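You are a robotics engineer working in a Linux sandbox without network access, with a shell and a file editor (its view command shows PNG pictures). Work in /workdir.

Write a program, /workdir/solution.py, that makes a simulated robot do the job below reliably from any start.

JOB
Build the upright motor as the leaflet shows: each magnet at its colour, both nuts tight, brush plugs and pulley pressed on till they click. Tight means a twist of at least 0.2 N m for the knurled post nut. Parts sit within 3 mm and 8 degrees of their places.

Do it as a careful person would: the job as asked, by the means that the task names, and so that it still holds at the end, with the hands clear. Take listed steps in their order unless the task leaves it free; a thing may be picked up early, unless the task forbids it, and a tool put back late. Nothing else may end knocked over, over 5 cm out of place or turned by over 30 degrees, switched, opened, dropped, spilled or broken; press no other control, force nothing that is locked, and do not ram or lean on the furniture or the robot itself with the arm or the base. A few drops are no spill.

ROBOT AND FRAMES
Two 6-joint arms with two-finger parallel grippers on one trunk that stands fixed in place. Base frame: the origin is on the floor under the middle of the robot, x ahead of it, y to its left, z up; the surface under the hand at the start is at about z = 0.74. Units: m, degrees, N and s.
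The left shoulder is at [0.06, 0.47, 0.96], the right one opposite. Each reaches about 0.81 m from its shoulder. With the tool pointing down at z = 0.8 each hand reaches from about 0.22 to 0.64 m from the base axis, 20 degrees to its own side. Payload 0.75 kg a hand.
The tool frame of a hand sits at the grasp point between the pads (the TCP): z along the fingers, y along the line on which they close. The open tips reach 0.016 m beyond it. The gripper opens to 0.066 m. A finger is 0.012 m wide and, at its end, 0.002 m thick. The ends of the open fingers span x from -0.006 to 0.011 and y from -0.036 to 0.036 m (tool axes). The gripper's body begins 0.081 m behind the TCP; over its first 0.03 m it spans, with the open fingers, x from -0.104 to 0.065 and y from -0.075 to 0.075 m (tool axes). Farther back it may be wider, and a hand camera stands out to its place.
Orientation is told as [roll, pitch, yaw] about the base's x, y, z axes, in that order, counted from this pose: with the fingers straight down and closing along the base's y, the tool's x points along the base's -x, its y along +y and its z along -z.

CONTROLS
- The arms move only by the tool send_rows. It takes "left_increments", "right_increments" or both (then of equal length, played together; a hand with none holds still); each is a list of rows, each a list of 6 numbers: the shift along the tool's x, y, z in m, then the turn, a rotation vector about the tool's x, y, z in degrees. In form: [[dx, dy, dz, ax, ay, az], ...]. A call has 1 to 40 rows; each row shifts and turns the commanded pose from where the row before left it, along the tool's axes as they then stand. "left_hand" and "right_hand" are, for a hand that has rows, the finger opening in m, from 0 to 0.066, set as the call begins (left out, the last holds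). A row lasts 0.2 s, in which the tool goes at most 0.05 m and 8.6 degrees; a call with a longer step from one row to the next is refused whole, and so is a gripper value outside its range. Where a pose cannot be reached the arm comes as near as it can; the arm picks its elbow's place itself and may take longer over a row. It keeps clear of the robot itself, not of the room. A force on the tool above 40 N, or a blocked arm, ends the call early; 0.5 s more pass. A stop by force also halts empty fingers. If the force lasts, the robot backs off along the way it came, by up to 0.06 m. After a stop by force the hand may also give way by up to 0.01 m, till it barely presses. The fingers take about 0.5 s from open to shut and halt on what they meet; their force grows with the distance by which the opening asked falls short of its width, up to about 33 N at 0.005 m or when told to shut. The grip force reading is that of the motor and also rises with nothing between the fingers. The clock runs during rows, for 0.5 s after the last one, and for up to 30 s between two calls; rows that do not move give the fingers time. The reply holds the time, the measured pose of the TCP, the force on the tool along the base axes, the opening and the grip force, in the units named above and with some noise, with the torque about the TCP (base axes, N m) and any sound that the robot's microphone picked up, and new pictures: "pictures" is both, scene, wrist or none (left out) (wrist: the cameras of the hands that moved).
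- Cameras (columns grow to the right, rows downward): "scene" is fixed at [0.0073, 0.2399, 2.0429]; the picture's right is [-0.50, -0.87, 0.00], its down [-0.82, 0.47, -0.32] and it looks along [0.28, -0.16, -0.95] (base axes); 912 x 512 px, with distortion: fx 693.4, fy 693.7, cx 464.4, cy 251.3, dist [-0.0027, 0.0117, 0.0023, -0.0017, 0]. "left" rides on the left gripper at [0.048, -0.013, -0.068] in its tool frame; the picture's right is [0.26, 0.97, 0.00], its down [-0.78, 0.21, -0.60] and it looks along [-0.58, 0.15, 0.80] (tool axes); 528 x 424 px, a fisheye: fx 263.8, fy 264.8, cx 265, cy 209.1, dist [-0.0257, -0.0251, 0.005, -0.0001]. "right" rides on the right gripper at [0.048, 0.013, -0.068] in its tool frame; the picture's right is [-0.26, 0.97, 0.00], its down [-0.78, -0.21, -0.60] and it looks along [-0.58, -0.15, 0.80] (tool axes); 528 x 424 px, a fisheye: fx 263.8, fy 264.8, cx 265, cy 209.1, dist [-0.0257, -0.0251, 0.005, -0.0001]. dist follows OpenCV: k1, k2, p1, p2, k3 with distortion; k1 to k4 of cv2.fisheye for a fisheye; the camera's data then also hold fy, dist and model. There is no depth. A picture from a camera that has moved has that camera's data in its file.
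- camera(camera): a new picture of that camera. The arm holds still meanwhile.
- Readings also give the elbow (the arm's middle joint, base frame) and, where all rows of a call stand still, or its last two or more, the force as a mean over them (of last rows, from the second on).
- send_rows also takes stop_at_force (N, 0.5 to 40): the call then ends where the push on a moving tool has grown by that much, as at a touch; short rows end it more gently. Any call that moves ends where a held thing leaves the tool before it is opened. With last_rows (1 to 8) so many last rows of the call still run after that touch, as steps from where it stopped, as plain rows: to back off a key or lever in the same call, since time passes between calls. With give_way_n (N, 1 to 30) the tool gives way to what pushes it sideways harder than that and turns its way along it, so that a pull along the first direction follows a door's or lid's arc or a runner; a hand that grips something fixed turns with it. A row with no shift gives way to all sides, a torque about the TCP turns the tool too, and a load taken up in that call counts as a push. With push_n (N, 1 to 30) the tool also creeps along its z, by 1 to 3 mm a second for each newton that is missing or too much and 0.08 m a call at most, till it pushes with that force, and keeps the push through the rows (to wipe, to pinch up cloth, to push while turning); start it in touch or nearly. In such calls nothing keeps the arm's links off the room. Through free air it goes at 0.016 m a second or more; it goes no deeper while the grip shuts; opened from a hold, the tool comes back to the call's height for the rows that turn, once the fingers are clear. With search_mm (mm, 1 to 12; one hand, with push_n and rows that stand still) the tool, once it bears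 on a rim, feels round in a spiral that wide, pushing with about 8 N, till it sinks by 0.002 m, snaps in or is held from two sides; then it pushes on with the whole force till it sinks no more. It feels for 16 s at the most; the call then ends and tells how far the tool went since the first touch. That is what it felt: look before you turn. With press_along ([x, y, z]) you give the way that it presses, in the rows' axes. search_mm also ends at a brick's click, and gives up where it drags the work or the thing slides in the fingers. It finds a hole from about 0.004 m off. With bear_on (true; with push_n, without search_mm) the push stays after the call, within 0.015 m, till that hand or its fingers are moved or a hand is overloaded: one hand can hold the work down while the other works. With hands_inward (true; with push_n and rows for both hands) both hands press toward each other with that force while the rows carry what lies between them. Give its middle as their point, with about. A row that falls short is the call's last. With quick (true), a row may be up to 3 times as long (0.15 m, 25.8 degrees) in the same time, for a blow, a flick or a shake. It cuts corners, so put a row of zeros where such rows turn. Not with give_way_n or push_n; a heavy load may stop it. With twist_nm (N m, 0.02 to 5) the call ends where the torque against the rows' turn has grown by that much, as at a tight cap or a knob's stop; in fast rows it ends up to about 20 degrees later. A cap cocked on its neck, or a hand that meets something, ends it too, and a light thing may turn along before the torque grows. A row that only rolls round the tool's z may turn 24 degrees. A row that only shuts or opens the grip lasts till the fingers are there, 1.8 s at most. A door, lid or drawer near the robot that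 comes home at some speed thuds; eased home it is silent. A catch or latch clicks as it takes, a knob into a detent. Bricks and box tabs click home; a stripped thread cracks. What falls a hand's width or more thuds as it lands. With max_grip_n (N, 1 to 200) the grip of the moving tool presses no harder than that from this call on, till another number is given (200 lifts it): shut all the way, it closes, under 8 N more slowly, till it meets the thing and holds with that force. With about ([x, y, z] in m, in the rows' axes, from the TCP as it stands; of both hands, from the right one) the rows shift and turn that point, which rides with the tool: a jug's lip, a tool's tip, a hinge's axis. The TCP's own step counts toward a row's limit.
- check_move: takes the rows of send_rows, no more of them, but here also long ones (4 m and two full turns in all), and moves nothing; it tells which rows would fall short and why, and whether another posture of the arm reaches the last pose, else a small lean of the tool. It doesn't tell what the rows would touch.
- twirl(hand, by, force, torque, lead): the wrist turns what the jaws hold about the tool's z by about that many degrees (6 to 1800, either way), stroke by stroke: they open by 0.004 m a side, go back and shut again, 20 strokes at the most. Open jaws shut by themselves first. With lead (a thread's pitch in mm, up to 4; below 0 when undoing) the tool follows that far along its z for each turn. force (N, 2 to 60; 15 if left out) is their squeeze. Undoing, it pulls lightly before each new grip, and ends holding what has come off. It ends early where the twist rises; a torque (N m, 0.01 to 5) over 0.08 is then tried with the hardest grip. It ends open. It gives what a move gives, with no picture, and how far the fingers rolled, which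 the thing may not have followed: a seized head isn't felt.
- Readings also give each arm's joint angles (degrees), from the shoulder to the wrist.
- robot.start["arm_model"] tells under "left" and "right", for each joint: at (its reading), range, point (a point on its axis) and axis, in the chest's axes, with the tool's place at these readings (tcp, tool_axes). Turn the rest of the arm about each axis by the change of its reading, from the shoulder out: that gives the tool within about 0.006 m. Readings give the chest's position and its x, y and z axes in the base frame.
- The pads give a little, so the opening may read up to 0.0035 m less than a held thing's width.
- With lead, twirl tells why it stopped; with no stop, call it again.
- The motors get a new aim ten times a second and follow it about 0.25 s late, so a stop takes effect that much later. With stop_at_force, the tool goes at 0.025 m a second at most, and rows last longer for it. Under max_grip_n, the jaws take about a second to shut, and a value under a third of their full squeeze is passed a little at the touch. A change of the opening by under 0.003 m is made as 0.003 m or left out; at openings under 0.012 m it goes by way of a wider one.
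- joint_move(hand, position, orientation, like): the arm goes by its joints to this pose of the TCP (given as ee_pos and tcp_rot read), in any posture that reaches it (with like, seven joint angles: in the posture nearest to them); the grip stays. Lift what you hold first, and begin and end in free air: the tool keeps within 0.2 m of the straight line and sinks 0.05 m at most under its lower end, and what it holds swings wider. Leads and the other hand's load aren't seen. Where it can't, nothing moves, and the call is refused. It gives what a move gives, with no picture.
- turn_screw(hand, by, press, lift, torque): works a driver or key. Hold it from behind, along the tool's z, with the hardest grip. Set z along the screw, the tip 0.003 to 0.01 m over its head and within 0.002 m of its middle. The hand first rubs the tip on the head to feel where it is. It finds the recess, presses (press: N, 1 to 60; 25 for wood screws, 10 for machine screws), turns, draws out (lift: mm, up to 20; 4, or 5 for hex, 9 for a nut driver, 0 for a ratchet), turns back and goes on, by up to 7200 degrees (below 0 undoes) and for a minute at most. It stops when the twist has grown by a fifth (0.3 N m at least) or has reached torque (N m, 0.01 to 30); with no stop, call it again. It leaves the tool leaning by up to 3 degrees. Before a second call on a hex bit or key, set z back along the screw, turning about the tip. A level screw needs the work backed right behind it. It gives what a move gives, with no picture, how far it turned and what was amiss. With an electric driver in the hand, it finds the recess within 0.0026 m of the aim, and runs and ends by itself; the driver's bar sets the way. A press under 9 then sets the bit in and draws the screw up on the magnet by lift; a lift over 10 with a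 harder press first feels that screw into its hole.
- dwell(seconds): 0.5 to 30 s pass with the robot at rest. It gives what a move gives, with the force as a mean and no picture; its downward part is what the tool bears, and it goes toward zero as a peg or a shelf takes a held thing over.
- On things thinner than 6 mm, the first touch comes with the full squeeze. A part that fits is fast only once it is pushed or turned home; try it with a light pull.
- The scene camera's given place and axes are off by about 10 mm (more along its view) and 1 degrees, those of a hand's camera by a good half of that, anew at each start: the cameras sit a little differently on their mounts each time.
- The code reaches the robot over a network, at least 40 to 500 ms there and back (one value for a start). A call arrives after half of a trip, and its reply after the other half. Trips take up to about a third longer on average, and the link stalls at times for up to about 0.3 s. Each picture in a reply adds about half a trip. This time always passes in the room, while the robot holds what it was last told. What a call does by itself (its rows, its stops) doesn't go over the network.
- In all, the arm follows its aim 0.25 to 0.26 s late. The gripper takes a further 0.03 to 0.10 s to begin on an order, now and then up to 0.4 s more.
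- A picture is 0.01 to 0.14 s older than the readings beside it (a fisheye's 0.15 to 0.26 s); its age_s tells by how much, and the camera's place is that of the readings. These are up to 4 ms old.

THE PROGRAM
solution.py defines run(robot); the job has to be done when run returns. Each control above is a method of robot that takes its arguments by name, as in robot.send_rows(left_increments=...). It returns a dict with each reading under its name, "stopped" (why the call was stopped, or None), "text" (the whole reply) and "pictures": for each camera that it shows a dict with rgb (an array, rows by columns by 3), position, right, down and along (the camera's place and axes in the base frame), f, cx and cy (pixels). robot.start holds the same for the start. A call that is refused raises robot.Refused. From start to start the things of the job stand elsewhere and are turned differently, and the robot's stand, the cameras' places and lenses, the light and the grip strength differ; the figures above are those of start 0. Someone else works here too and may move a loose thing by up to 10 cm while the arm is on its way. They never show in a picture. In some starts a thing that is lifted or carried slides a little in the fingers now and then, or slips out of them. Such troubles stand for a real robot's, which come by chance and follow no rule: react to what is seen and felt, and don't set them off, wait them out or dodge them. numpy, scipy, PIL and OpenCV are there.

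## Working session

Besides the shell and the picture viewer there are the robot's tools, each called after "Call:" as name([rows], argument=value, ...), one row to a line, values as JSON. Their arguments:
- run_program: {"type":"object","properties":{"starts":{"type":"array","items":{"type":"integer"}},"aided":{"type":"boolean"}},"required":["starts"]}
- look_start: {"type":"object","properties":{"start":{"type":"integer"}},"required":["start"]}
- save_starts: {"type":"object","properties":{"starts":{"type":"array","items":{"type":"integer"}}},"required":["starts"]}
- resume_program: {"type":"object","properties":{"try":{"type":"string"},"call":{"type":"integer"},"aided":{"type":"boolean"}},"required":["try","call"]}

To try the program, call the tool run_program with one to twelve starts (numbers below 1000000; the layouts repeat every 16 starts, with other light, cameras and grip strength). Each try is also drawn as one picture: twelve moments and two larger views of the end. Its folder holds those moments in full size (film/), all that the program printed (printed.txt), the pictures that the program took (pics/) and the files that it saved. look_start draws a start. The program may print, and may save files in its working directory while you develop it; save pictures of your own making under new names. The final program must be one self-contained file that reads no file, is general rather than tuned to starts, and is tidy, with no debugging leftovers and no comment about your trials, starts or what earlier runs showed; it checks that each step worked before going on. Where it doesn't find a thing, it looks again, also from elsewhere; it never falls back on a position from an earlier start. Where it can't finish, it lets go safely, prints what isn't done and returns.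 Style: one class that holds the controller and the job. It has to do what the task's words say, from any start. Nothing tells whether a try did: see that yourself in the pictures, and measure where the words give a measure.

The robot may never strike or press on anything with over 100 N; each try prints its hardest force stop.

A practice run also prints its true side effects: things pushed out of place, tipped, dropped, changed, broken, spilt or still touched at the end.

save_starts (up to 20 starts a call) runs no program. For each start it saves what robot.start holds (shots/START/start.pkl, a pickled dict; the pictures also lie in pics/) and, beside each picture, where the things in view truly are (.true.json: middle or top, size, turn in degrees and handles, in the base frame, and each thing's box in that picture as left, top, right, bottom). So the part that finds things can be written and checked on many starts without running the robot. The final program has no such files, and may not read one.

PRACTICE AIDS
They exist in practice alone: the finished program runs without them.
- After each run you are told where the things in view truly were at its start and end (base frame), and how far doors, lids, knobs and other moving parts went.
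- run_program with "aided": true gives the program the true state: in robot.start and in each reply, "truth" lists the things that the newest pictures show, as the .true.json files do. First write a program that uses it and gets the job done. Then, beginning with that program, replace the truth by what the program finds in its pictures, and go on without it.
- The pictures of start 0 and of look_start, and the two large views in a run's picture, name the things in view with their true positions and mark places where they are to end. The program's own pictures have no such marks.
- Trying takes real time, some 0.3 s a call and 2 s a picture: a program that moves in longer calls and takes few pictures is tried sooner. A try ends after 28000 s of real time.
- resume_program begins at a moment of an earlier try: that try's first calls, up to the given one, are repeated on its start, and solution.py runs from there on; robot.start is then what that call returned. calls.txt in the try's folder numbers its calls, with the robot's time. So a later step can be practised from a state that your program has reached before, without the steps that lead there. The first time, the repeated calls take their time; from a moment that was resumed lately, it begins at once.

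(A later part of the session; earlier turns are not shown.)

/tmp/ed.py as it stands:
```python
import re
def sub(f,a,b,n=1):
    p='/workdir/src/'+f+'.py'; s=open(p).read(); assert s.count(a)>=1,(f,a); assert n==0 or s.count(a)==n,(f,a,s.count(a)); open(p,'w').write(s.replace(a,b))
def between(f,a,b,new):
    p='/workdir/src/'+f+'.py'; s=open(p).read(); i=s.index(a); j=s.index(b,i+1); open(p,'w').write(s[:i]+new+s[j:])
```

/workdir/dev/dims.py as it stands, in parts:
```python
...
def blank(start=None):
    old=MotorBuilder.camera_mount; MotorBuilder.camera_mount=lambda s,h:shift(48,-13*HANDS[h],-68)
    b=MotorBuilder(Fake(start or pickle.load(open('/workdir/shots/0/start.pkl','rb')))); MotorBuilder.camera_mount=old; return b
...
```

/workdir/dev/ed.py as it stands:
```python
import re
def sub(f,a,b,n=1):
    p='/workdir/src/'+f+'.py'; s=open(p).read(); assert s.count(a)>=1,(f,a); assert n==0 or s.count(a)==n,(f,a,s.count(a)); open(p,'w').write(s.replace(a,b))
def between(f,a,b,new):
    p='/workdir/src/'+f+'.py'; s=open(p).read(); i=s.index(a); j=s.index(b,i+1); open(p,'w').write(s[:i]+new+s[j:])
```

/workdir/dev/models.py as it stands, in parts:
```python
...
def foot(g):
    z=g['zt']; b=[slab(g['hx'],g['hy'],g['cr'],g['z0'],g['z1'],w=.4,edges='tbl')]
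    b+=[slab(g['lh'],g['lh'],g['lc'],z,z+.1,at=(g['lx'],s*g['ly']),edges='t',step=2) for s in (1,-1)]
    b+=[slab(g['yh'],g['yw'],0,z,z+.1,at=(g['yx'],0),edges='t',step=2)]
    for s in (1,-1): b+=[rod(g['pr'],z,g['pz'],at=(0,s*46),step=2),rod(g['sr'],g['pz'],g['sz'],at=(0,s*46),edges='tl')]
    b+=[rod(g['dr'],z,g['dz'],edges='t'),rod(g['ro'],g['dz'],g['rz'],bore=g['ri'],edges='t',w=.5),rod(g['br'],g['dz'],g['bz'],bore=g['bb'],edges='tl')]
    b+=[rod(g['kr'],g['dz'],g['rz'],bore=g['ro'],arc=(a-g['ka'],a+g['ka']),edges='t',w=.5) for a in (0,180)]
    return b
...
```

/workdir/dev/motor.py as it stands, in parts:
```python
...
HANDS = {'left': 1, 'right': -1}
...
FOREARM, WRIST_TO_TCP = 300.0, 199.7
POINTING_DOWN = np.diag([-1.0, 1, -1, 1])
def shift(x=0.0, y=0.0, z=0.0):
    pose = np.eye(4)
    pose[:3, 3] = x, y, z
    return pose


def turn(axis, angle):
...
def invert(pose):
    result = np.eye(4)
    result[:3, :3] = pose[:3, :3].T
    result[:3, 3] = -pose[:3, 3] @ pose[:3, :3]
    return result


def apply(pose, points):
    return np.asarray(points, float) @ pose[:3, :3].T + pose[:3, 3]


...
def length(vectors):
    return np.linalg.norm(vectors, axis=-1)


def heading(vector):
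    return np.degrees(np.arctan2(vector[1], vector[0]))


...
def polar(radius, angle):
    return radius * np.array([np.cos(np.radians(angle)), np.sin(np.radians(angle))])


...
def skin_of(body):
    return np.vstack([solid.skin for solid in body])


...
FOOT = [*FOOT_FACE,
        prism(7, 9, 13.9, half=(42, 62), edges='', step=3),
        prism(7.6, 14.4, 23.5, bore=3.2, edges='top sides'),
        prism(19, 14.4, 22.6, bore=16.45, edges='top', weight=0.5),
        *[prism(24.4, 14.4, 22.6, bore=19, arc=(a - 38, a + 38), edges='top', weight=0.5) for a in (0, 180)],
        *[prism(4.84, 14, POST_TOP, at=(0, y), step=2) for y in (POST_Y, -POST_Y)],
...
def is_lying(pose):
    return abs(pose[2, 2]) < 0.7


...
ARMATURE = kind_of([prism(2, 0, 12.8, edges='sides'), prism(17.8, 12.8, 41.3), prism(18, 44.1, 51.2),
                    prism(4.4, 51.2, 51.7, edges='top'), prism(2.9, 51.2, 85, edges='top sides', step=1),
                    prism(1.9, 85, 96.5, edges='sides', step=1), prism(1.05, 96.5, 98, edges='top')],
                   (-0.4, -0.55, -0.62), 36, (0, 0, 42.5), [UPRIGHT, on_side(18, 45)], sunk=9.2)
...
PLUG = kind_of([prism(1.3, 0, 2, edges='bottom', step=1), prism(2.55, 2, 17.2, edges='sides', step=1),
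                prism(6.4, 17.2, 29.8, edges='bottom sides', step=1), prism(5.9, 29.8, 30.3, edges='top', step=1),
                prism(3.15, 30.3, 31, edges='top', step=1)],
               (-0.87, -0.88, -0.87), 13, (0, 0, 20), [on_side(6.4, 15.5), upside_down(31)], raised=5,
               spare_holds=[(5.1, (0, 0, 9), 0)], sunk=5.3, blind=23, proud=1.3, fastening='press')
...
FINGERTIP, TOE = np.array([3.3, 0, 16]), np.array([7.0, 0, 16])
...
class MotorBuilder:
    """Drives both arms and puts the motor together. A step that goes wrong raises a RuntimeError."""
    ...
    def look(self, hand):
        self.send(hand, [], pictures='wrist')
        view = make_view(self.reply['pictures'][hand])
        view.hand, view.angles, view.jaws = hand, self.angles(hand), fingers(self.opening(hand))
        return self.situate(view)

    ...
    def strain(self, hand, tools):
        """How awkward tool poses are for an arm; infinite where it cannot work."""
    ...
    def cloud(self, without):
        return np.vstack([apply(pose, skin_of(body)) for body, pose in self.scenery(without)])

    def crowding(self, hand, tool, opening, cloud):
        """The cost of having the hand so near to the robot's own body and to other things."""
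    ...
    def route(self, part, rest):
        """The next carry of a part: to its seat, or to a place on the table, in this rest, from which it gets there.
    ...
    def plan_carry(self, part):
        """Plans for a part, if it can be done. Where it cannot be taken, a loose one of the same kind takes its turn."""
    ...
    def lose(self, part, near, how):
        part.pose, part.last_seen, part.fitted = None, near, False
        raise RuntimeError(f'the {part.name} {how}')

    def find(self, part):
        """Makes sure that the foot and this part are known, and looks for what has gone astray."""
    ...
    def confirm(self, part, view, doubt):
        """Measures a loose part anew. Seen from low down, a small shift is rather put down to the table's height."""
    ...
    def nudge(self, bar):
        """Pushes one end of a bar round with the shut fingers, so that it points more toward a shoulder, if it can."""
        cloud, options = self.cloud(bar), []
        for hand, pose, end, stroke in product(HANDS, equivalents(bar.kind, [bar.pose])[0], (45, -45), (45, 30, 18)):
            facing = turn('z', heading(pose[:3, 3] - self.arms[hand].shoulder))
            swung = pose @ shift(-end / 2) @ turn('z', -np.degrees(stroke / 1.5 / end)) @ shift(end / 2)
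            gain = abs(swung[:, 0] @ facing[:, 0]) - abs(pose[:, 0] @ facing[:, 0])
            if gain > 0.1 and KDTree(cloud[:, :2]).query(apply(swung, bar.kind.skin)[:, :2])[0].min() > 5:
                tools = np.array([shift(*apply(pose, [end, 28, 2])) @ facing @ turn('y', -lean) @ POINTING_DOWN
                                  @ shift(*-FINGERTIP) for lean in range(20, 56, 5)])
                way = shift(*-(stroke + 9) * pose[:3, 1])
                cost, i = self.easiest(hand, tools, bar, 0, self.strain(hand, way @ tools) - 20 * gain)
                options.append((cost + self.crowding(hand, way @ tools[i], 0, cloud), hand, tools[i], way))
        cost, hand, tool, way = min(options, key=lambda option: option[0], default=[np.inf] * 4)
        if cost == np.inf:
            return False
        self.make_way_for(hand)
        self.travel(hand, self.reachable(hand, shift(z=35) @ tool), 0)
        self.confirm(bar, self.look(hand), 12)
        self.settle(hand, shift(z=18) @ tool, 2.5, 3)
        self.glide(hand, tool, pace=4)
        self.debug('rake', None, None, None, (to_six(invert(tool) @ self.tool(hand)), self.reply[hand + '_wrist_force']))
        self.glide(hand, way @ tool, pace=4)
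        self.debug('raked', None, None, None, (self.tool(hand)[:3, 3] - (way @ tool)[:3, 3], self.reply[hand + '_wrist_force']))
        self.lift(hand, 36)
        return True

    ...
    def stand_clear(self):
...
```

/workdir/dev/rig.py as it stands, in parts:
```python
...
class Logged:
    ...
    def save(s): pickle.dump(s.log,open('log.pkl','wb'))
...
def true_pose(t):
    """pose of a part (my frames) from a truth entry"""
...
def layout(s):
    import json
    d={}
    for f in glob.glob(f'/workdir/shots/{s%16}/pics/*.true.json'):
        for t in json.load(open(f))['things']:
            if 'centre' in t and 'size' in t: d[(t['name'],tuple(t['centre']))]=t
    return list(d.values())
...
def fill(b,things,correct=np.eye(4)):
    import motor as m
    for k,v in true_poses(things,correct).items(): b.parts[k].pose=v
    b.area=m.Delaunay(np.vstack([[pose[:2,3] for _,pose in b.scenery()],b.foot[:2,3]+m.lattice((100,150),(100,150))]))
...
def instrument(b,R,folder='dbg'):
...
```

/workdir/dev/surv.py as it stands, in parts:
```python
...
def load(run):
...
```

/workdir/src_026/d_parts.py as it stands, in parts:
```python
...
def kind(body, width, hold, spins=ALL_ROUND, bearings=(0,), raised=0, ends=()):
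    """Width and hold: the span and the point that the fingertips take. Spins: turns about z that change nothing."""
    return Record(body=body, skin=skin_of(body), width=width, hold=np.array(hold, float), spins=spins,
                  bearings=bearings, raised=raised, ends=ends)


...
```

```bash
cd /workdir && cat > /tmp/t.py <<'EOF'
from dims import *
for s,x,y,yaw in [(12,644,41,-115),(12,658,80,-115),(9,635,-59,-35),(12,665,10,-115)]:
    T=layout(s); b=blank(); b.foot=true_pose([t for t in T if 'foot' in t['name']][0]); fill(b,T)
    P=list(b.parts.values()); p=P[5]
    for o in P[:5]: o.pose,o.fitted=b.foot@o.seat,True
    print(s,x,y,yaw,'block',b.parts['parts block'].pose[:2,3],'foot',b.foot[:2,3])
    pose=shift(x,y,740)@turn('z',yaw); cloud=b.cloud(p)
    for hand in HANDS:
        facing=turn('z',heading(pose[:3,3]-b.arms[hand].shoulder))
        for e,sd in product((45,-45),(28,-28)):
            tools=np.array([shift(*apply(pose,[e,sd,2]))@facing@turn('y',-l)@POINTING_DOWN@shift(*-FINGERTIP) for l in range(35,66,5)])
            print('  ',hand[0],e,sd,length(apply(tools[4],[0,0,-WRIST_TO_TCP])-b.arms[hand].shoulder).round(),b.strain(hand,tools).round(),[round(min(b.crowding(hand,t,0,cloud),99)) for t in tools])
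EOF
./py /tmp/t.py
```

```text
12 644 41 -115 block [ 585. -140.] foot [450. -40.]
   l 45 28 594.0 [inf inf inf inf inf inf inf] [0, 0, 0, 0, 0, 0, 0]
   l 45 -28 541.0 [inf  4. inf inf inf inf inf] [0, 0, 0, 0, 0, 0, 99]
   l -45 28 578.0 [inf inf inf inf inf inf inf] [0, 0, 0, 0, 0, 0, 0]
   l -45 -28 523.0 [ 2.  3. inf inf inf inf inf] [0, 0, 0, 0, 0, 0, 0]
   r 45 28 580.0 [inf inf inf inf inf inf inf] [0, 0, 99, 99, 99, 99, 99]
   r 45 -28 556.0 [inf inf  7. inf inf inf inf] [0, 0, 0, 5, 99, 99, 99]
   r -45 28 660.0 [inf inf inf inf inf inf inf] [0, 0, 0, 0, 0, 0, 0]
   r -45 -28 639.0 [inf inf inf inf inf inf inf] [0, 0, 0, 0, 0, 0, 0]
12 658 80 -115 block [ 585. -140.] foot [450. -40.]
   l 45 28 582.0 [inf inf inf inf inf inf inf] [0, 0, 0, 0, 0, 0, 0]
   l 45 -28 528.0 [ 3.  3. inf inf inf inf inf] [0, 0, 0, 0, 0, 0, 0]
   l -45 28 570.0 [inf inf inf inf inf inf inf] [0, 0, 0, 0, 0, 0, 0]
   l -45 -28 515.0 [ 2.  4. inf inf inf inf inf] [0, 0, 0, 0, 0, 0, 0]
   r 45 28 615.0 [inf inf inf inf inf inf inf] [0, 0, 0, 4, 99, 99, 99]
   r 45 -28 593.0 [inf inf inf inf inf inf inf] [0, 0, 0, 0, 1, 99, 99]
   r -45 28 696.0 [inf inf inf inf inf inf inf] [0, 0, 0, 0, 0, 0, 0]
   r -45 -28 676.0 [inf inf inf inf inf inf inf] [0, 0, 0, 0, 0, 0, 0]
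9 635 -59 -35 block [ 585. -190.] foot [450. -90.]
   l 45 28 655.0 [inf inf inf inf inf inf inf] [0, 0, 0, 0, 0, 0, 0]
   l 45 -28 662.0 [inf inf inf inf inf inf inf] [0, 0, 0, 0, 0, 0, 0]
   l -45 28 566.0 [inf inf inf inf inf inf inf] [0, 0, 0, 0, 0, 0, 0]
   l -45 -28 574.0 [inf inf inf inf inf inf inf] [0, 0, 3, 99, 99, 99, 99]
   r 45 28 582.0 [inf inf inf inf inf inf inf] [0, 0, 99, 99, 99, 99, 99]
   r 45 -28 531.0 [ 3.  3. inf inf inf inf inf] [0, 0, 99, 99, 99, 99, 99]
   r -45 28 554.0 [inf inf  6. inf inf inf inf] [0, 0, 0, 99, 99, 99, 99]
   r -45 -28 500.0 [ 2. inf inf inf inf inf inf] [99, 99, 99, 99, 99, 99, 99]
12 665 10 -115 block [ 585. -140.] foot [450. -40.]
   l 45 28 630.0 [inf inf inf inf inf inf inf] [0, 0, 0, 0, 0, 0, 0]
   l 45 -28 577.0 [inf inf inf inf inf inf inf] [0, 0, 0, 0, 0, 0, 0]
   l -45 28 612.0 [inf inf inf inf inf inf inf] [0, 0, 0, 0, 0, 0, 0]
   l -45 -28 557.0 [inf inf  7. inf inf inf inf] [0, 0, 0, 0, 0, 0, 0]
   r 45 28 579.0 [inf inf inf inf inf inf inf] [0, 0, 99, 99, 99, 99, 99]
   r 45 -28 552.0 [inf inf  6. inf inf inf inf] [0, 0, 99, 99, 99, 99, 99]
   r -45 28 657.0 [inf inf inf inf inf inf inf] [0, 0, 0, 0, 0, 0, 0]
   r -45 -28 634.0 [inf inf inf inf inf inf inf] [0, 0, 0, 0, 0, 0, 0]
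```

```bash
cd /workdir && cat > dev/nudge.py <<'EOF'
"""experiment: nudge the bridge where it lies"""
import sys, traceback
sys.path.insert(0, '/workdir/dev')
from rig import Logged, instrument, np
import motor as m


def run(robot):
    R = Logged(robot)
    try:
        b = m.MotorBuilder(R); instrument(b, R); part = b.parts['bridge']
        for _ in range(2):
            try:
                b.find(part); before = part.pose
                print('bridge', before[:2, 3].round(), round(m.heading(before[:2, 0])))
                if not b.nudge(part): print('no nudge'); break
                b.lose(part, part.pose, 'nudged')
            except RuntimeError as e: print(e)
        b.find(part); print('bridge', part.pose[:2, 3].round(), round(m.heading(part.pose[:2, 0])))
        b.stand_clear()
    except Exception:
        traceback.print_exc(file=sys.stdout)
    finally:
        R.save()
EOF
cp dev/nudge.py solution.py
```

```text
(no output)
```

Call:
run_program(starts=[301,300,307], aided=true)

```text
start 301: the program ran to its end; ended at 240 s after 81 calls; force stops 0; side effects: none; picture: runs/054_start301/film.png
truly, at the start (base frame, m): steel yoke ring middle [0.481, 0.306, 0.756], turned 70.0 degrees; red magnet middle [0.411, 0.301, 0.759], turned -25.0 degrees; blue magnet middle [0.383, 0.246, 0.759], turned 140.0 degrees; copper armature middle [0.442, 0.219, 0.789], turned 11.0 degrees; white thrust collar middle [0.434, 0.006, 0.744], turned -47.0 degrees; brown bearing bridge middle [0.636, 0.235, 0.744], turned -106.0 degrees; knurled post nut middle [0.408, 0.079, 0.746], turned -29.0 degrees; knurled post nut middle [0.426, -0.046, 0.746], turned -65.0 degrees; black brush plug middle [0.492, 0.002, 0.746], turned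 -137.0 degrees; black brush plug middle [0.662, -0.088, 0.746], turned -25.0 degrees; yellow drive pulley middle [0.506, -0.063, 0.746], turned -150.0 degrees; motor foot middle [0.5, 0.11, 0.786], turned -90.0 degrees; blue mailer right inner wall middle [0.477, 0.436, 0.741], turned to 0.0 degrees (shut 90.0, open 0.0); blue mailer right wall top middle [0.477, 0.47, 0.741], turned to 0.0 degrees (shut 90.0, open 0.0); blue mailer right front ear middle [0.385, 0.513, 0.741], turned to -0.0 degrees (shut 90.0, open 0.0); blue mailer right outer wall middle [0.477, 0.505, 0.741], turned to 0.0 degrees (shut 90.0, open 0.0)
truly, at the end (base frame, m): steel yoke ring middle [0.481, 0.306, 0.756], turned 70.0 degrees; red magnet middle [0.411, 0.301, 0.759], turned -25.0 degrees; blue magnet middle [0.383, 0.246, 0.759], turned 140.0 degrees; copper armature middle [0.442, 0.219, 0.789], turned 11.0 degrees; white thrust collar middle [0.434, 0.006, 0.744], turned -47.0 degrees; brown bearing bridge middle [0.582, 0.24, 0.744], turned -53.0 degrees; knurled post nut middle [0.408, 0.079, 0.746], turned -29.0 degrees; knurled post nut middle [0.426, -0.046, 0.746], turned -65.0 degrees; black brush plug middle [0.492, 0.002, 0.746], turned -137.0 degrees; black brush plug middle [0.662, -0.088, 0.746], turned -25.0 degrees; yellow drive pulley middle [0.506, -0.063, 0.746], turned -150.0 degrees; blue mailer right front ear middle [0.385, 0.513, 0.741], turned to -0.0 degrees (shut 90.0, open 0.0); blue mailer right inner wall middle [0.477, 0.436, 0.741], turned to 0.0 degrees (shut 90.0, open 0.0); blue mailer right wall top middle [0.477, 0.47, 0.741], turned to 0.0 degrees (shut 90.0, open 0.0); blue mailer right outer wall middle [0.477, 0.505, 0.741], turned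 to 0.0 degrees (shut 90.0, open 0.0); blue mailer front wall middle [0.384, 0.645, 0.741], turned to 0.0 degrees (shut 90.0, open 0.0)
truly, parts that move: blue mailer right inner wall turns from 90 (shut) to 0 (open) degrees: 0 at the start, 0 to 0 on the way, 0 at the end; blue mailer right wall top turns from 90 (shut) to 0 (open) degrees: 0 at the start, 0 to 0 on the way, 0 at the end; blue mailer right front ear turns from 90 (shut) to 0 (open) degrees: -0 at the start, -0 to -0 on the way, -0 at the end; blue mailer right outer wall turns from 90 (shut) to 0 (open) degrees: 0 at the start, 0 to 0 on the way, 0 at the end; blue mailer front wall turns from 90 (shut) to 0 (open) degrees: 0 at the start, 0 to 0 on the way, 0 at the end; blue mailer right back ear turns from 90 (shut) to 0 (open) degrees: 0 at the start, 0 to 0 on the way, 0 at the end; blue mailer right lid wing turns from 90 (shut) to 0 (open) degrees: 0 at the start, 0 to 0 on the way, 0 at the end
bridge [635. 241.] 75
the bridge nudged
bridge [606. 249.] 102
the bridge nudged
bridge [581. 246.] 127

start 300: the program ran to its end; ended at 225 s after 66 calls; force stops 0; side effects: none; picture: runs/054_start300/film.png
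truly, at the start (base frame, m): steel yoke ring middle [0.541, 0.241, 0.756], turned -108.0 degrees; red magnet middle [0.392, 0.115, 0.759], turned -14.0 degrees; blue magnet middle [0.312, -0.136, 0.759], turned -79.0 degrees; copper armature middle [0.478, 0.114, 0.789], turned -38.0 degrees; white thrust collar middle [0.29, -0.212, 0.744], turned 1.0 degrees; brown bearing bridge middle [0.577, 0.056, 0.744], turned -115.0 degrees; knurled post nut middle [0.489, -0.192, 0.746], turned 13.0 degrees; knurled post nut middle [0.347, -0.236, 0.746], turned -175.0 degrees; black brush plug middle [0.661, -0.253, 0.746], turned -118.0 degrees; black brush plug middle [0.54, -0.253, 0.746], turned -159.0 degrees; yellow drive pulley middle [0.464, -0.241, 0.746], turned -115.0 degrees; motor foot middle [0.45, -0.04, 0.786], turned -90.0 degrees; drilled parts block middle [0.585, -0.14, 0.751], turned -90.0 degrees; blue mailer right inner wall middle [0.427, 0.286, 0.741], turned to 0.0 degrees (shut 90.0, open 0.0); blue mailer right wall top middle [0.427, 0.32, 0.741], turned to 0.0 degrees (shut 90.0, open 0.0); yellow panel plug middle [0.59, -0.602, 0.746], turned -90.0 degrees
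truly, at the end (base frame, m): steel yoke ring middle [0.541, 0.241, 0.756], turned -108.0 degrees; red magnet middle [0.392, 0.115, 0.759], turned -14.0 degrees; blue magnet middle [0.312, -0.136, 0.759], turned -79.0 degrees; copper armature middle [0.478, 0.114, 0.789], turned -38.0 degrees; white thrust collar middle [0.29, -0.212, 0.744], turned 1.0 degrees; brown bearing bridge middle [0.552, 0.068, 0.744], turned -102.0 degrees; knurled post nut middle [0.489, -0.192, 0.746], turned 13.0 degrees; knurled post nut middle [0.347, -0.236, 0.746], turned -175.0 degrees; black brush plug middle [0.661, -0.253, 0.746], turned -118.0 degrees; black brush plug middle [0.54, -0.253, 0.746], turned -159.0 degrees; yellow drive pulley middle [0.464, -0.241, 0.746], turned -115.0 degrees; blue mailer right front ear middle [0.335, 0.363, 0.741], turned to -0.0 degrees (shut 90.0, open 0.0); blue mailer front wall middle [0.334, 0.495, 0.741], turned to 0.0 degrees (shut 90.0, open 0.0); blue mailer right outer wall middle [0.427, 0.355, 0.741], turned to 0.0 degrees (shut 90.0, open 0.0); blue mailer middle [0.427, 0.495, 0.741], turned -90.0 degrees; blue mailer right wall top middle [0.427, 0.32, 0.741], turned to 0.0 degrees (shut 90.0, open 0.0)
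truly, parts that move: blue mailer right inner wall turns from 90 (shut) to 0 (open) degrees: 0 at the start, 0 to 0 on the way, 0 at the end; blue mailer right wall top turns from 90 (shut) to 0 (open) degrees: 0 at the start, 0 to 0 on the way, 0 at the end; blue mailer right front ear turns from 90 (shut) to 0 (open) degrees: -0 at the start, -0 to -0 on the way, -0 at the end; blue mailer right outer wall turns from 90 (shut) to 0 (open) degrees: 0 at the start, 0 to 0 on the way, 0 at the end; blue mailer right back ear turns from 90 (shut) to 0 (open) degrees: 0 at the start, 0 to 0 on the way, 0 at the end; blue mailer front wall turns from 90 (shut) to 0 (open) degrees: 0 at the start, 0 to 0 on the way, 0 at the end; blue mailer right lid wing turns from 90 (shut) to 0 (open) degrees: 0 at the start, 0 to 0 on the way, 0 at the end
bridge [585.  60.] 66
the bridge nudged
bridge [559.  71.] 79
no nudge
bridge [559.  71.] 79

start 307: the program ran to its end; ended at 267 s after 81 calls; force stops 0; side effects: none; picture: runs/054_start307/film.png
truly, at the start (base frame, m): steel yoke ring middle [0.33, 0.095, 0.756], turned 106.0 degrees; red magnet middle [0.369, 0.251, 0.759], turned -68.0 degrees; blue magnet middle [0.432, 0.161, 0.759], turned -71.0 degrees; copper armature middle [0.427, 0.267, 0.789], turned -91.0 degrees; white thrust collar middle [0.32, 0.011, 0.744], turned -51.0 degrees; brown bearing bridge middle [0.568, 0.235, 0.744], turned -121.0 degrees; knurled post nut middle [0.388, -0.074, 0.746], turned 125.0 degrees; knurled post nut middle [0.337, -0.056, 0.746], turned -14.0 degrees; black brush plug middle [0.512, -0.05, 0.746], turned 151.0 degrees; black brush plug middle [0.47, -0.067, 0.746], turned -77.0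 degrees; yellow drive pulley middle [0.339, -0.154, 0.746], turned -6.0 degrees; drilled parts block middle [0.552, -0.028, 0.751], turned -82.0 degrees; motor foot middle [0.45, 0.06, 0.786], turned -90.0 degrees; yellow panel plug middle [0.59, -0.502, 0.746], turned -90.0 degrees; leaflet middle [0.761, 0.047, 0.873], turned -98.0 degrees
truly, at the end (base frame, m): steel yoke ring middle [0.33, 0.095, 0.756], turned 106.0 degrees; red magnet middle [0.369, 0.251, 0.759], turned -68.0 degrees; blue magnet middle [0.432, 0.161, 0.759], turned -71.0 degrees; copper armature middle [0.427, 0.267, 0.789], turned -91.0 degrees; white thrust collar middle [0.32, 0.011, 0.744], turned -51.0 degrees; brown bearing bridge middle [0.576, 0.207, 0.744], turned -172.0 degrees; knurled post nut middle [0.388, -0.074, 0.746], turned 125.0 degrees; knurled post nut middle [0.337, -0.056, 0.746], turned -14.0 degrees; black brush plug middle [0.512, -0.05, 0.746], turned 151.0 degrees; black brush plug middle [0.47, -0.067, 0.746], turned -77.0 degrees; yellow drive pulley middle [0.339, -0.154, 0.746], turned -6.0 degrees; blue mailer right front ear middle [0.335, 0.463, 0.741], turned to -0.0 degrees (shut 90.0, open 0.0); blue mailer right wall top middle [0.427, 0.42, 0.741], turned to 0.0 degrees (shut 90.0, open 0.0); blue mailer right outer wall middle [0.427, 0.455, 0.741], turned to 0.0 degrees (shut 90.0, open 0.0); blue mailer right inner wall middle [0.427, 0.386, 0.741], turned to 0.0 degrees (shut 90.0, open 0.0); blue mailer front wall middle [0.334, 0.595, 0.741], turned to 0.0 degrees (shut 90.0, open 0.0)
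truly, parts that move: blue mailer right front ear turns from 90 (shut) to 0 (open) degrees: -0 at the start, -0 to -0 on the way, -0 at the end; blue mailer right inner wall turns from 90 (shut) to 0 (open) degrees: 0 at the start, 0 to 0 on the way, 0 at the end; blue mailer right wall top turns from 90 (shut) to 0 (open) degrees: 0 at the start, 0 to 0 on the way, 0 at the end; blue mailer right outer wall turns from 90 (shut) to 0 (open) degrees: 0 at the start, 0 to 0 on the way, 0 at the end; blue mailer front wall turns from 90 (shut) to 0 (open) degrees: 0 at the start, 0 to 0 on the way, 0 at the end; blue mailer right back ear turns from 90 (shut) to 0 (open) degrees: 0 at the start, 0 to 0 on the way, 0 at the end; blue mailer right lid wing turns from 90 (shut) to 0 (open) degrees: 0 at the start, 0 to 0 on the way, 0 at the end
bridge [578. 233.] 59
the bridge nudged
bridge [591. 220.] 32
the bridge nudged
bridge [586. 204.] 8
```

```bash
cd /workdir && for s in 301 300 307; do dev/g 054_start$s 0 400 'rake|unsettled|reach|stopped'; done; echo; cat runs/053_start306/printed.txt; ls runs/053_start306 | head; ls runs/053_start306/pics | wc -l; sed -n 1,5p runs/053_start306/calls.txt | cut -c1-200
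```

```text
52 rake [1.76 -0.86 0.32 0.28 0.12 0.12] [-7.5, 2.6, 6.1]
53 raked [5.28 0.52 -0.49] [10.7, -2.6, 1.6]
68 unsettled [-0.46 -0.77 -0.65 0.06 -0.18 -0.06]
69 rake [2.04 -0.71 -0.04 0.29 0.13 0.16] [-7.4, 2.5, 6.8]
70 raked [10.77 10.97 -0.21] [9.5, 0.2, 2.1]
53 unsettled [2.06 -1.14 0.59 0.19 0.44 0.03]
54 rake [-2.32 -0.21 -1.14 -0.05 -0.27 0.09] [-5.6, 4.5, 4.4]
55 raked [6.52 0.23 1.94] [8.1, -3.7, 2.1]
52 unsettled [2.55 -0.9 0.48 0.16 0.66 0.07]
53 rake [-1.25 -0.28 -0.93 -0.06 -0.24 0.06] [-3.0, 1.2, 3.6]
54 raked [-0.18 6.34 1.03] [-13.4, 6.1, 8.8]
69 rake [0.53 -0.38 -1.4 0.12 0.25 0.07] [-5.1, 1.2, 5.0]
70 raked [6.87 18.78 1.07] [-11.3, 8.0, 7.8]

red magnet: the red magnet is not between the fingers any more
blue magnet: the blue magnet has turned between the fingers
armature: the armature is not between the fingers any more
armature: no arm can take the armature to its place
armature: no arm can take the armature to its place
left nut: the left nut is not between the fingers any more
The motor is built.
calls.txt
film
film.png
pics
printed.txt
solution.py
406
1 5.7 s send_rows
2 9.4 s send_rows
3 10.4 s send_rows
4 15.9 s send_rows
5 16.9 s send_rows
```

```bash
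cd /workdir && cat > /tmp/e.py <<'EOF'
from ed import *
sub('g_handling','''        self.confirm(bar, self.look(hand), 12)
        self.settle''','''        stance = invert(bar.pose) @ tool
        self.confirm(bar, self.look(hand), 12)
        tool = bar.pose @ stance
        self.settle''')
EOF
./py /tmp/e.py; ./build; ls runs/053_start306/pics | grep png | tr '\n' ' ' | cut -c1-2600; ls runs/053_start306/film; awk '{d=$2-p; p=$2; if(d>19) printf "%s:%d(%d) ",$1,$2,d}' runs/053_start306/calls.txt
```

```text
000_left.png 000_right.png 000_scene.png 004_right.png 007_right.png 010_right.png 013_right.png 016_right.png 019_right.png 021_right.png 024_right.png 027_right.png 029_right.png 032_right.png 037_left.png 040_left.png 043_left.png 046_left.png 049_left.png 052_left.png 055_left.png 057_left.png 060_left.png 062_left.png 065_left.png 068_left.png 070_left.png 075_left.png 079_left.png 083_left.png 090_left.png 094_left.png 096_left.png 104_left.png 107_left.png 109_left.png 111_left.png 115_left.png 119_left.png 125_left.png 129_left.png 139_left.png 142_left.png 146_left.png 151_left.png 154_left.png 168_left.png 172_left.png 175_left.png 179_left.png 184_left.png 186_left.png 189_left.png 191_left.png 199_left.png 201_left.png 206_left.png 209_left.png 212_left.png 226_left.png 229_left.png 233_left.png 236_left.png 242_left.png 250_right.png 253_right.png 255_right.png 257_right.png 259_right.png 262_right.png 264_right.png 266_right.png 268_right.png 270_right.png 272_right.png 275_right.png 277_right.png 279_right.png 281_right.png 284_left.png 287_left.png 289_left.png 291_left.png 293_left.png 295_left.png 297_left.png 299_left.png 302_left.png 304_left.png 306_left.png 311_right.png 313_right.png 315_right.png 317_right.png 319_right.png 321_right.png 324_right.png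 326_right.png 328_right.png 330_right.png 332_right.png 335_left.png 338_left.png 340_left.png 342_left.png 344_left.png 346_left.png 348_left.png 350_left.png 352_left.png 355_left.png 357_left.png 360_left.png 362_left.png 369_left.png 372_left.png 380_left.png 382_left.png 388_left.png 393_left.png 399_left.png 409_left.png 413_left.png 415_left.png 420_left.png 424_left.png 427_left.png 437_left.png 440_left.png 443_left.png 447_left.png 451_left.png 453_left.png 468_left.png 471_left.png 473_left.png 478_left.png 486_right.png 488_right.png 490_right.png 492_right.png 494_right.png 496_right.png 501_right.png 504_right.png 514_left.png 516_left.png 521_left.png 526_left.png 530_left.png 536_left.png 540_left.png 549_left.png 559_left.png 563_left.png 568_left.png 572_left.png 576_left.png 580_left.png 584_left.png 611_left.png 614_left.png 617_left.png 621_left.png 625_left.png 628_left.png 635_left.png 638_left.png 644_left.png 648_left.png 652_left.png 658_left.png 662_left.png 667_left.png 671_left.png 675_left.png 691_left.png 694_left.png 696_left.png 703_left.png 706_left.png 715_right.png 717_right.png 722_right.png 726_right.png 729_right.png 739_right.png 742_right.png 746_right.png 752_right.png 756_right.png 758_right.png 768_right.png 771_right.png 774_right.png 779_
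00_0s.png
01_57s.png
02_105s.png
03_208s.png
04_370s.png
05_513s.png
06_797s.png
07_1048s.png
08_1296s.png
09_1597s.png
10_1884s.png
11_2304s.png
47:185(35) 86:304(28) 263:848(36) 310:1040(39) 
```

```bash
cd /workdir && cat > /tmp/s.py <<'EOF'
import cv2,numpy as np,sys
r=sys.argv[1]; ims=[]
import glob
for n in sys.argv[2:]:
    f=glob.glob(f'/workdir/runs/{r}/pics/{int(n):03d}_*.png')[0]; im=cv2.imread(f)[::-1,::-1].copy(); im=cv2.resize(im,(396,318)); cv2.putText(im,n,(5,20),0,.7,(0,255,255),2); ims.append(im)
while len(ims)%4: ims.append(ims[0]*0)
cv2.imwrite('/workdir/v/a.png',np.vstack([np.hstack(ims[i:i+4]) for i in range(0,len(ims),4)]))
EOF
cp /tmp/s.py dev/pics.py; python3 dev/pics.py 053_start306 233 236 242 250 253 255 257 369 372 380 382 393
```

```text
(no output)
```

View /workdir/v/a.png

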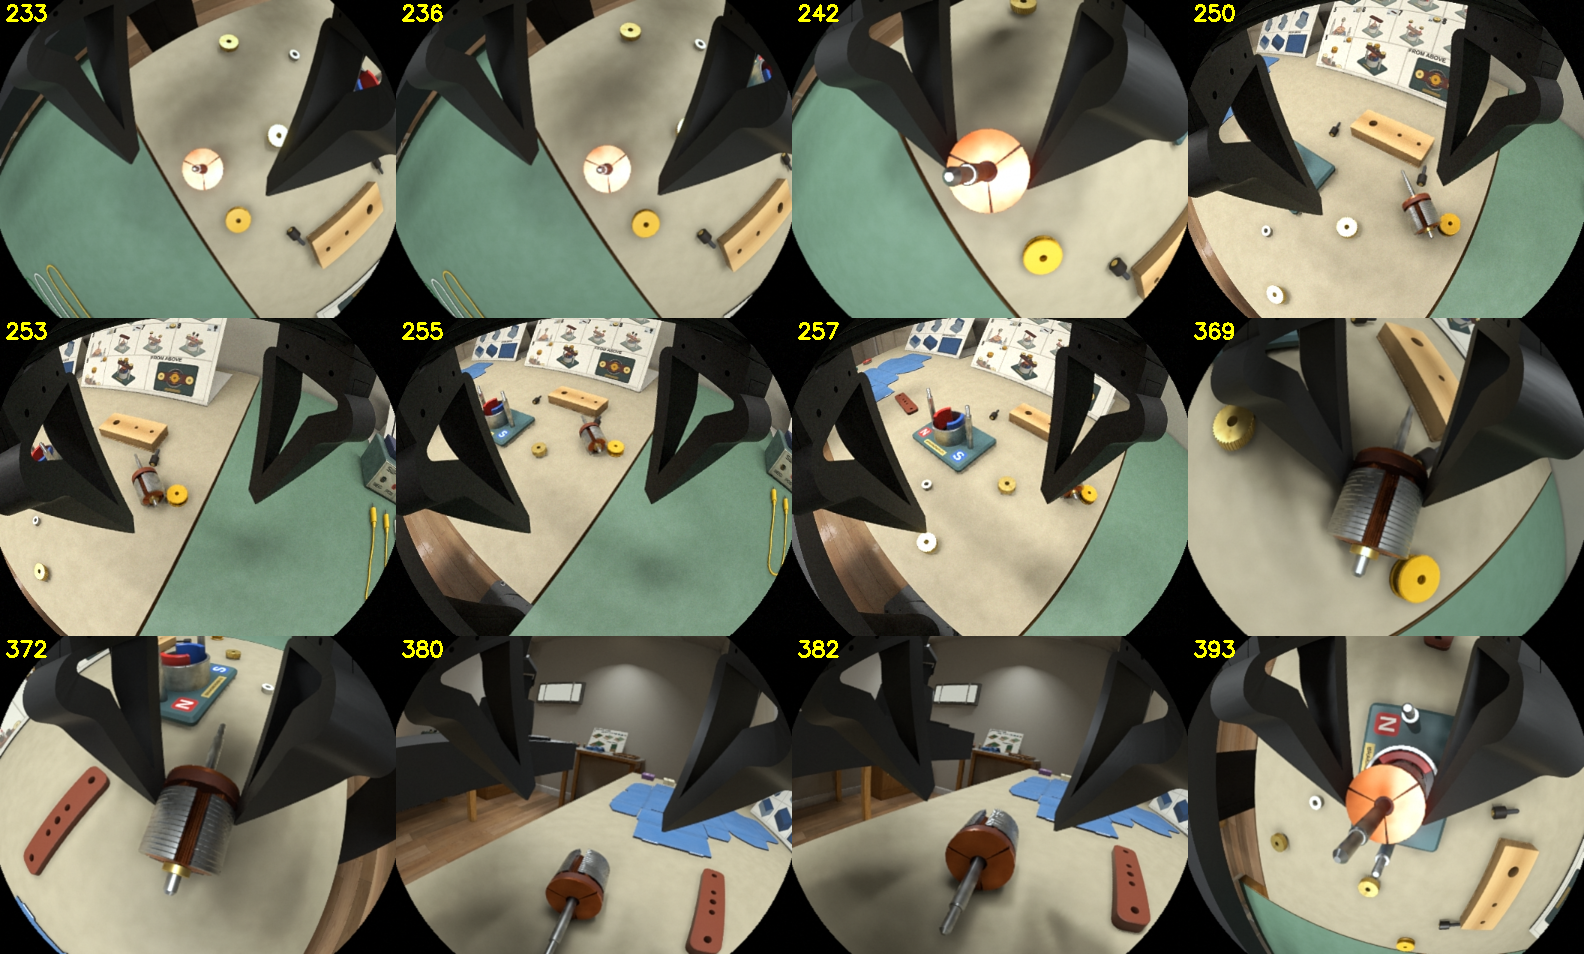

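```bash
cd /workdir && cat > dev/crowded.py <<'EOF'
"""crowded.py SEED N: planner with a dropped part resting against something"""
from dims import *
import collections
rng=np.random.default_rng(int(sys.argv[1])); LAY=[layout(s) for s in range(16)]; stat=collections.defaultdict(list)
for it in range(int(sys.argv[2])):
    s=rng.integers(16); b=blank(); b.foot=true_pose([t for t in LAY[s] if 'foot' in t['name']][0]); fill(b,LAY[s])
    if b.parts['parts block'].pose is None: b.parts['parts block'].pose=shift(*b.foot[:2,3]+(135,-100),740)
    P=list(b.parts.values())[:11]; k=rng.choice([0,1,2,3,3,3,4,6,7,8,9,10]); p=P[k]
    if any(o.pose is None for o in P): continue
    for o in P[:k]: o.pose,o.fitted=b.foot@o.seat,True
    rest=p.kind.rests[1] if p.kind is ARMATURE else p.kind.rests[0] if p.kind is PLUG or rng.random()<.6 else p.kind.rests[rng.integers(1,len(p.kind.rests))]
    start=apply(p.pose,p.kind.middle)[:2]; start=start+(b.foot[:2,3]-start)*rng.uniform(0,.3); cloud=b.cloud(p); tree=KDTree(cloud[:,:2]); hit=None
    for _ in range(40):
        a=rng.uniform(0,360); M=turn('z',a+rng.choice([90,-90]) if is_lying(rest) else rng.uniform(0,360))@rest; M=shift(*-apply(M,p.kind.middle)[:2])@M
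        for d in range(0,110,2):
            pose=shift(*start+polar(d,a),740)@M; dist,i=tree.query(apply(pose,p.kind.skin)[:,:2])
            if dist.min()<2.2: break
        if 0<d<108 and pose[0,3]>215: hit=cloud[i[dist.argmin()]]; break
    if hit is None: continue
    p.pose=pose; near=min([(length(apply(o.pose,o.kind.skin)-hit).min(),o.name) for o in b.parts.values() if o is not p]+[(length(apply(b.foot,skin_of(FOOT))-hit).min(),'foot')])[1]
    what='foot' if near=='foot' or b.parts[near].fitted else 'block' if 'block' in near else 'part'
    ok=any(b.route(p,r) for r in p.kind.rests); res=0 if ok else 2
    if not ok and what=='part':
        o=b.parts[near]; can=any(b.route(o,r) for r in o.kind.rests); o.pose=None
        res=1 if can and any(b.route(p,r) for r in p.kind.rests) else 2
    stat[(what,p.name.split()[-1],'lying' if is_lying(rest) else 'up')].append(res)
pickle.dump(dict(stat),open(f'/tmp/cr{sys.argv[1]}.pkl','wb'))
EOF
(timeout 550 ./py dev/crowded.py 1 300 > /tmp/a.txt 2>&1 & timeout 550 ./py dev/crowded.py 2 300 > /tmp/b.txt 2>&1; wait); cat /tmp/a.txt /tmp/b.txt | tail; python3 -c "
import pickle,numpy as np
A,B=[pickle.load(open(f'/tmp/cr{i}.pkl','rb')) for i in (1,2)]
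for k in sorted({*A,*B}): print(k,np.bincount(A.get(k,[])+B.get(k,[]),minlength=3))
"
```

```text
('block', 'armature', 'lying') [9 0 0]
('block', 'collar', 'lying') [0 0 1]
('block', 'collar', 'up') [2 0 0]
('block', 'nut', 'lying') [1 0 1]
('block', 'nut', 'up') [1 0 0]
('block', 'plug', 'lying') [24  0  4]
('block', 'pulley', 'lying') [2 0 6]
('block', 'pulley', 'up') [12  0  0]
('block', 'ring', 'up') [1 0 0]
('foot', 'armature', 'lying') [47  0  0]
('foot', 'collar', 'lying') [2 0 7]
('foot', 'collar', 'up') [13  0  3]
('foot', 'magnet', 'lying') [14  0  2]
('foot', 'magnet', 'up') [26  0  1]
('foot', 'nut', 'lying') [11  0  0]
('foot', 'nut', 'up') [47  0  1]
('foot', 'plug', 'lying') [26  0 12]
('foot', 'pulley', 'lying') [13  0  0]
('foot', 'pulley', 'up') [22  0  0]
('foot', 'ring', 'lying') [7 0 0]
('foot', 'ring', 'up') [7 0 0]
('part', 'armature', 'lying') [78  0  0]
('part', 'collar', 'lying') [4 9 0]
('part', 'collar', 'up') [17  2  0]
('part', 'magnet', 'lying') [19  1  0]
('part', 'magnet', 'up') [19  4  2]
('part', 'nut', 'lying') [4 0 0]
('part', 'nut', 'up') [33  0  0]
('part', 'plug', 'lying') [8 4 0]
('part', 'ring', 'lying') [17  0  0]
('part', 'ring', 'up') [13  0  0]
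```

```bash
cd /workdir && cat > /tmp/t.py <<'EOF'
from dims import *
T=layout(2); b=blank(); b.foot=true_pose([t for t in T if 'foot' in t['name']][0]); fill(b,T); P=list(b.parts.values()); p=P[3]
for o in P[:3]: o.pose,o.fitted=b.foot@o.seat,True
print(b.parts['parts block'].pose[:2,3])
for x,y in ((480,-80),(490,-79),(500,-78)):
  for yaw in (10,20,30,40,50):
    p.pose=shift(x,y,740)@turn('z',yaw)@p.kind.rests[1]@shift(z=45-30); p.pose=shift(*(np.array([x,y])-apply(p.pose,[0,0,30])[:2]))@p.pose
    out=[]; b.debug=lambda *a: out.append(a[4]); pl=b.plan_carry(p)
    print(x,y,yaw,round(heading(p.pose[:2,2])),KDTree(b.cloud(p)).query(apply(p.pose,p.kind.skin))[0].min().round(1),(out[-1][1],np.round(out[-1][2:4])) if pl else None)
EOF
./py /tmp/t.py
```

```text
[585.  10.]
480 -80 10 10 2.6 ([('l', 11.8), ('l', 0.7), ('l', 3.7), ('l', 2.9)], array([37., 20.]))
480 -80 20 20 2.4 ([('l', 11.6), ('l', 0.7), ('l', 3.7), ('l', 2.9)], array([37., 20.]))
480 -80 30 30 1.6 ([('l', 11.8), ('l', 0.4), ('l', 3.7), ('l', 2.9)], array([33., 10.]))
480 -80 40 40 0.7 ([('l', 11.6), ('l', 0.1), ('l', 4.2), ('l', 2.3)], array([32.,  0.]))
480 -80 50 50 0.6 ([('l', 11.2), ('l', 0.2), ('l', 4.2), ('l', 2.3)], array([33., 10.]))
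490 -79 10 10 1.9 ([('l', 12.2), ('l', 0.7), ('l', 3.7), ('l', 2.9)], array([37., 20.]))
490 -79 20 20 0.7 ([('l', 12.4), ('l', 0.7), ('l', 3.7), ('l', 2.9)], array([37., 20.]))
490 -79 30 30 1.0 ([('l', 13.3), ('l', 0.4), ('l', 3.7), ('l', 2.9)], array([33., 10.]))
490 -79 40 40 0.5 ([('l', 13.0), ('l', 0.1), ('l', 4.2), ('l', 2.3)], array([32.,  0.]))
490 -79 50 50 0.5 ([('l', 11.7), ('l', 0.2), ('l', 4.2), ('l', 2.3)], array([33., 10.]))
500 -78 10 10 1.0 ([('l', 12.8), ('l', 1.2), ('l', 3.7), ('l', 2.9)], array([43., 30.]))
500 -78 20 20 0.5 ([('l', 14.3), ('l', 0.7), ('l', 3.7), ('l', 2.9)], array([37., 20.]))
500 -78 30 30 0.8 None
500 -78 40 40 0.4 None
500 -78 50 50 2.2 ([('l', 13.3), ('l', 0.2), ('l', 4.2), ('l', 2.3)], array([33., 10.]))
```

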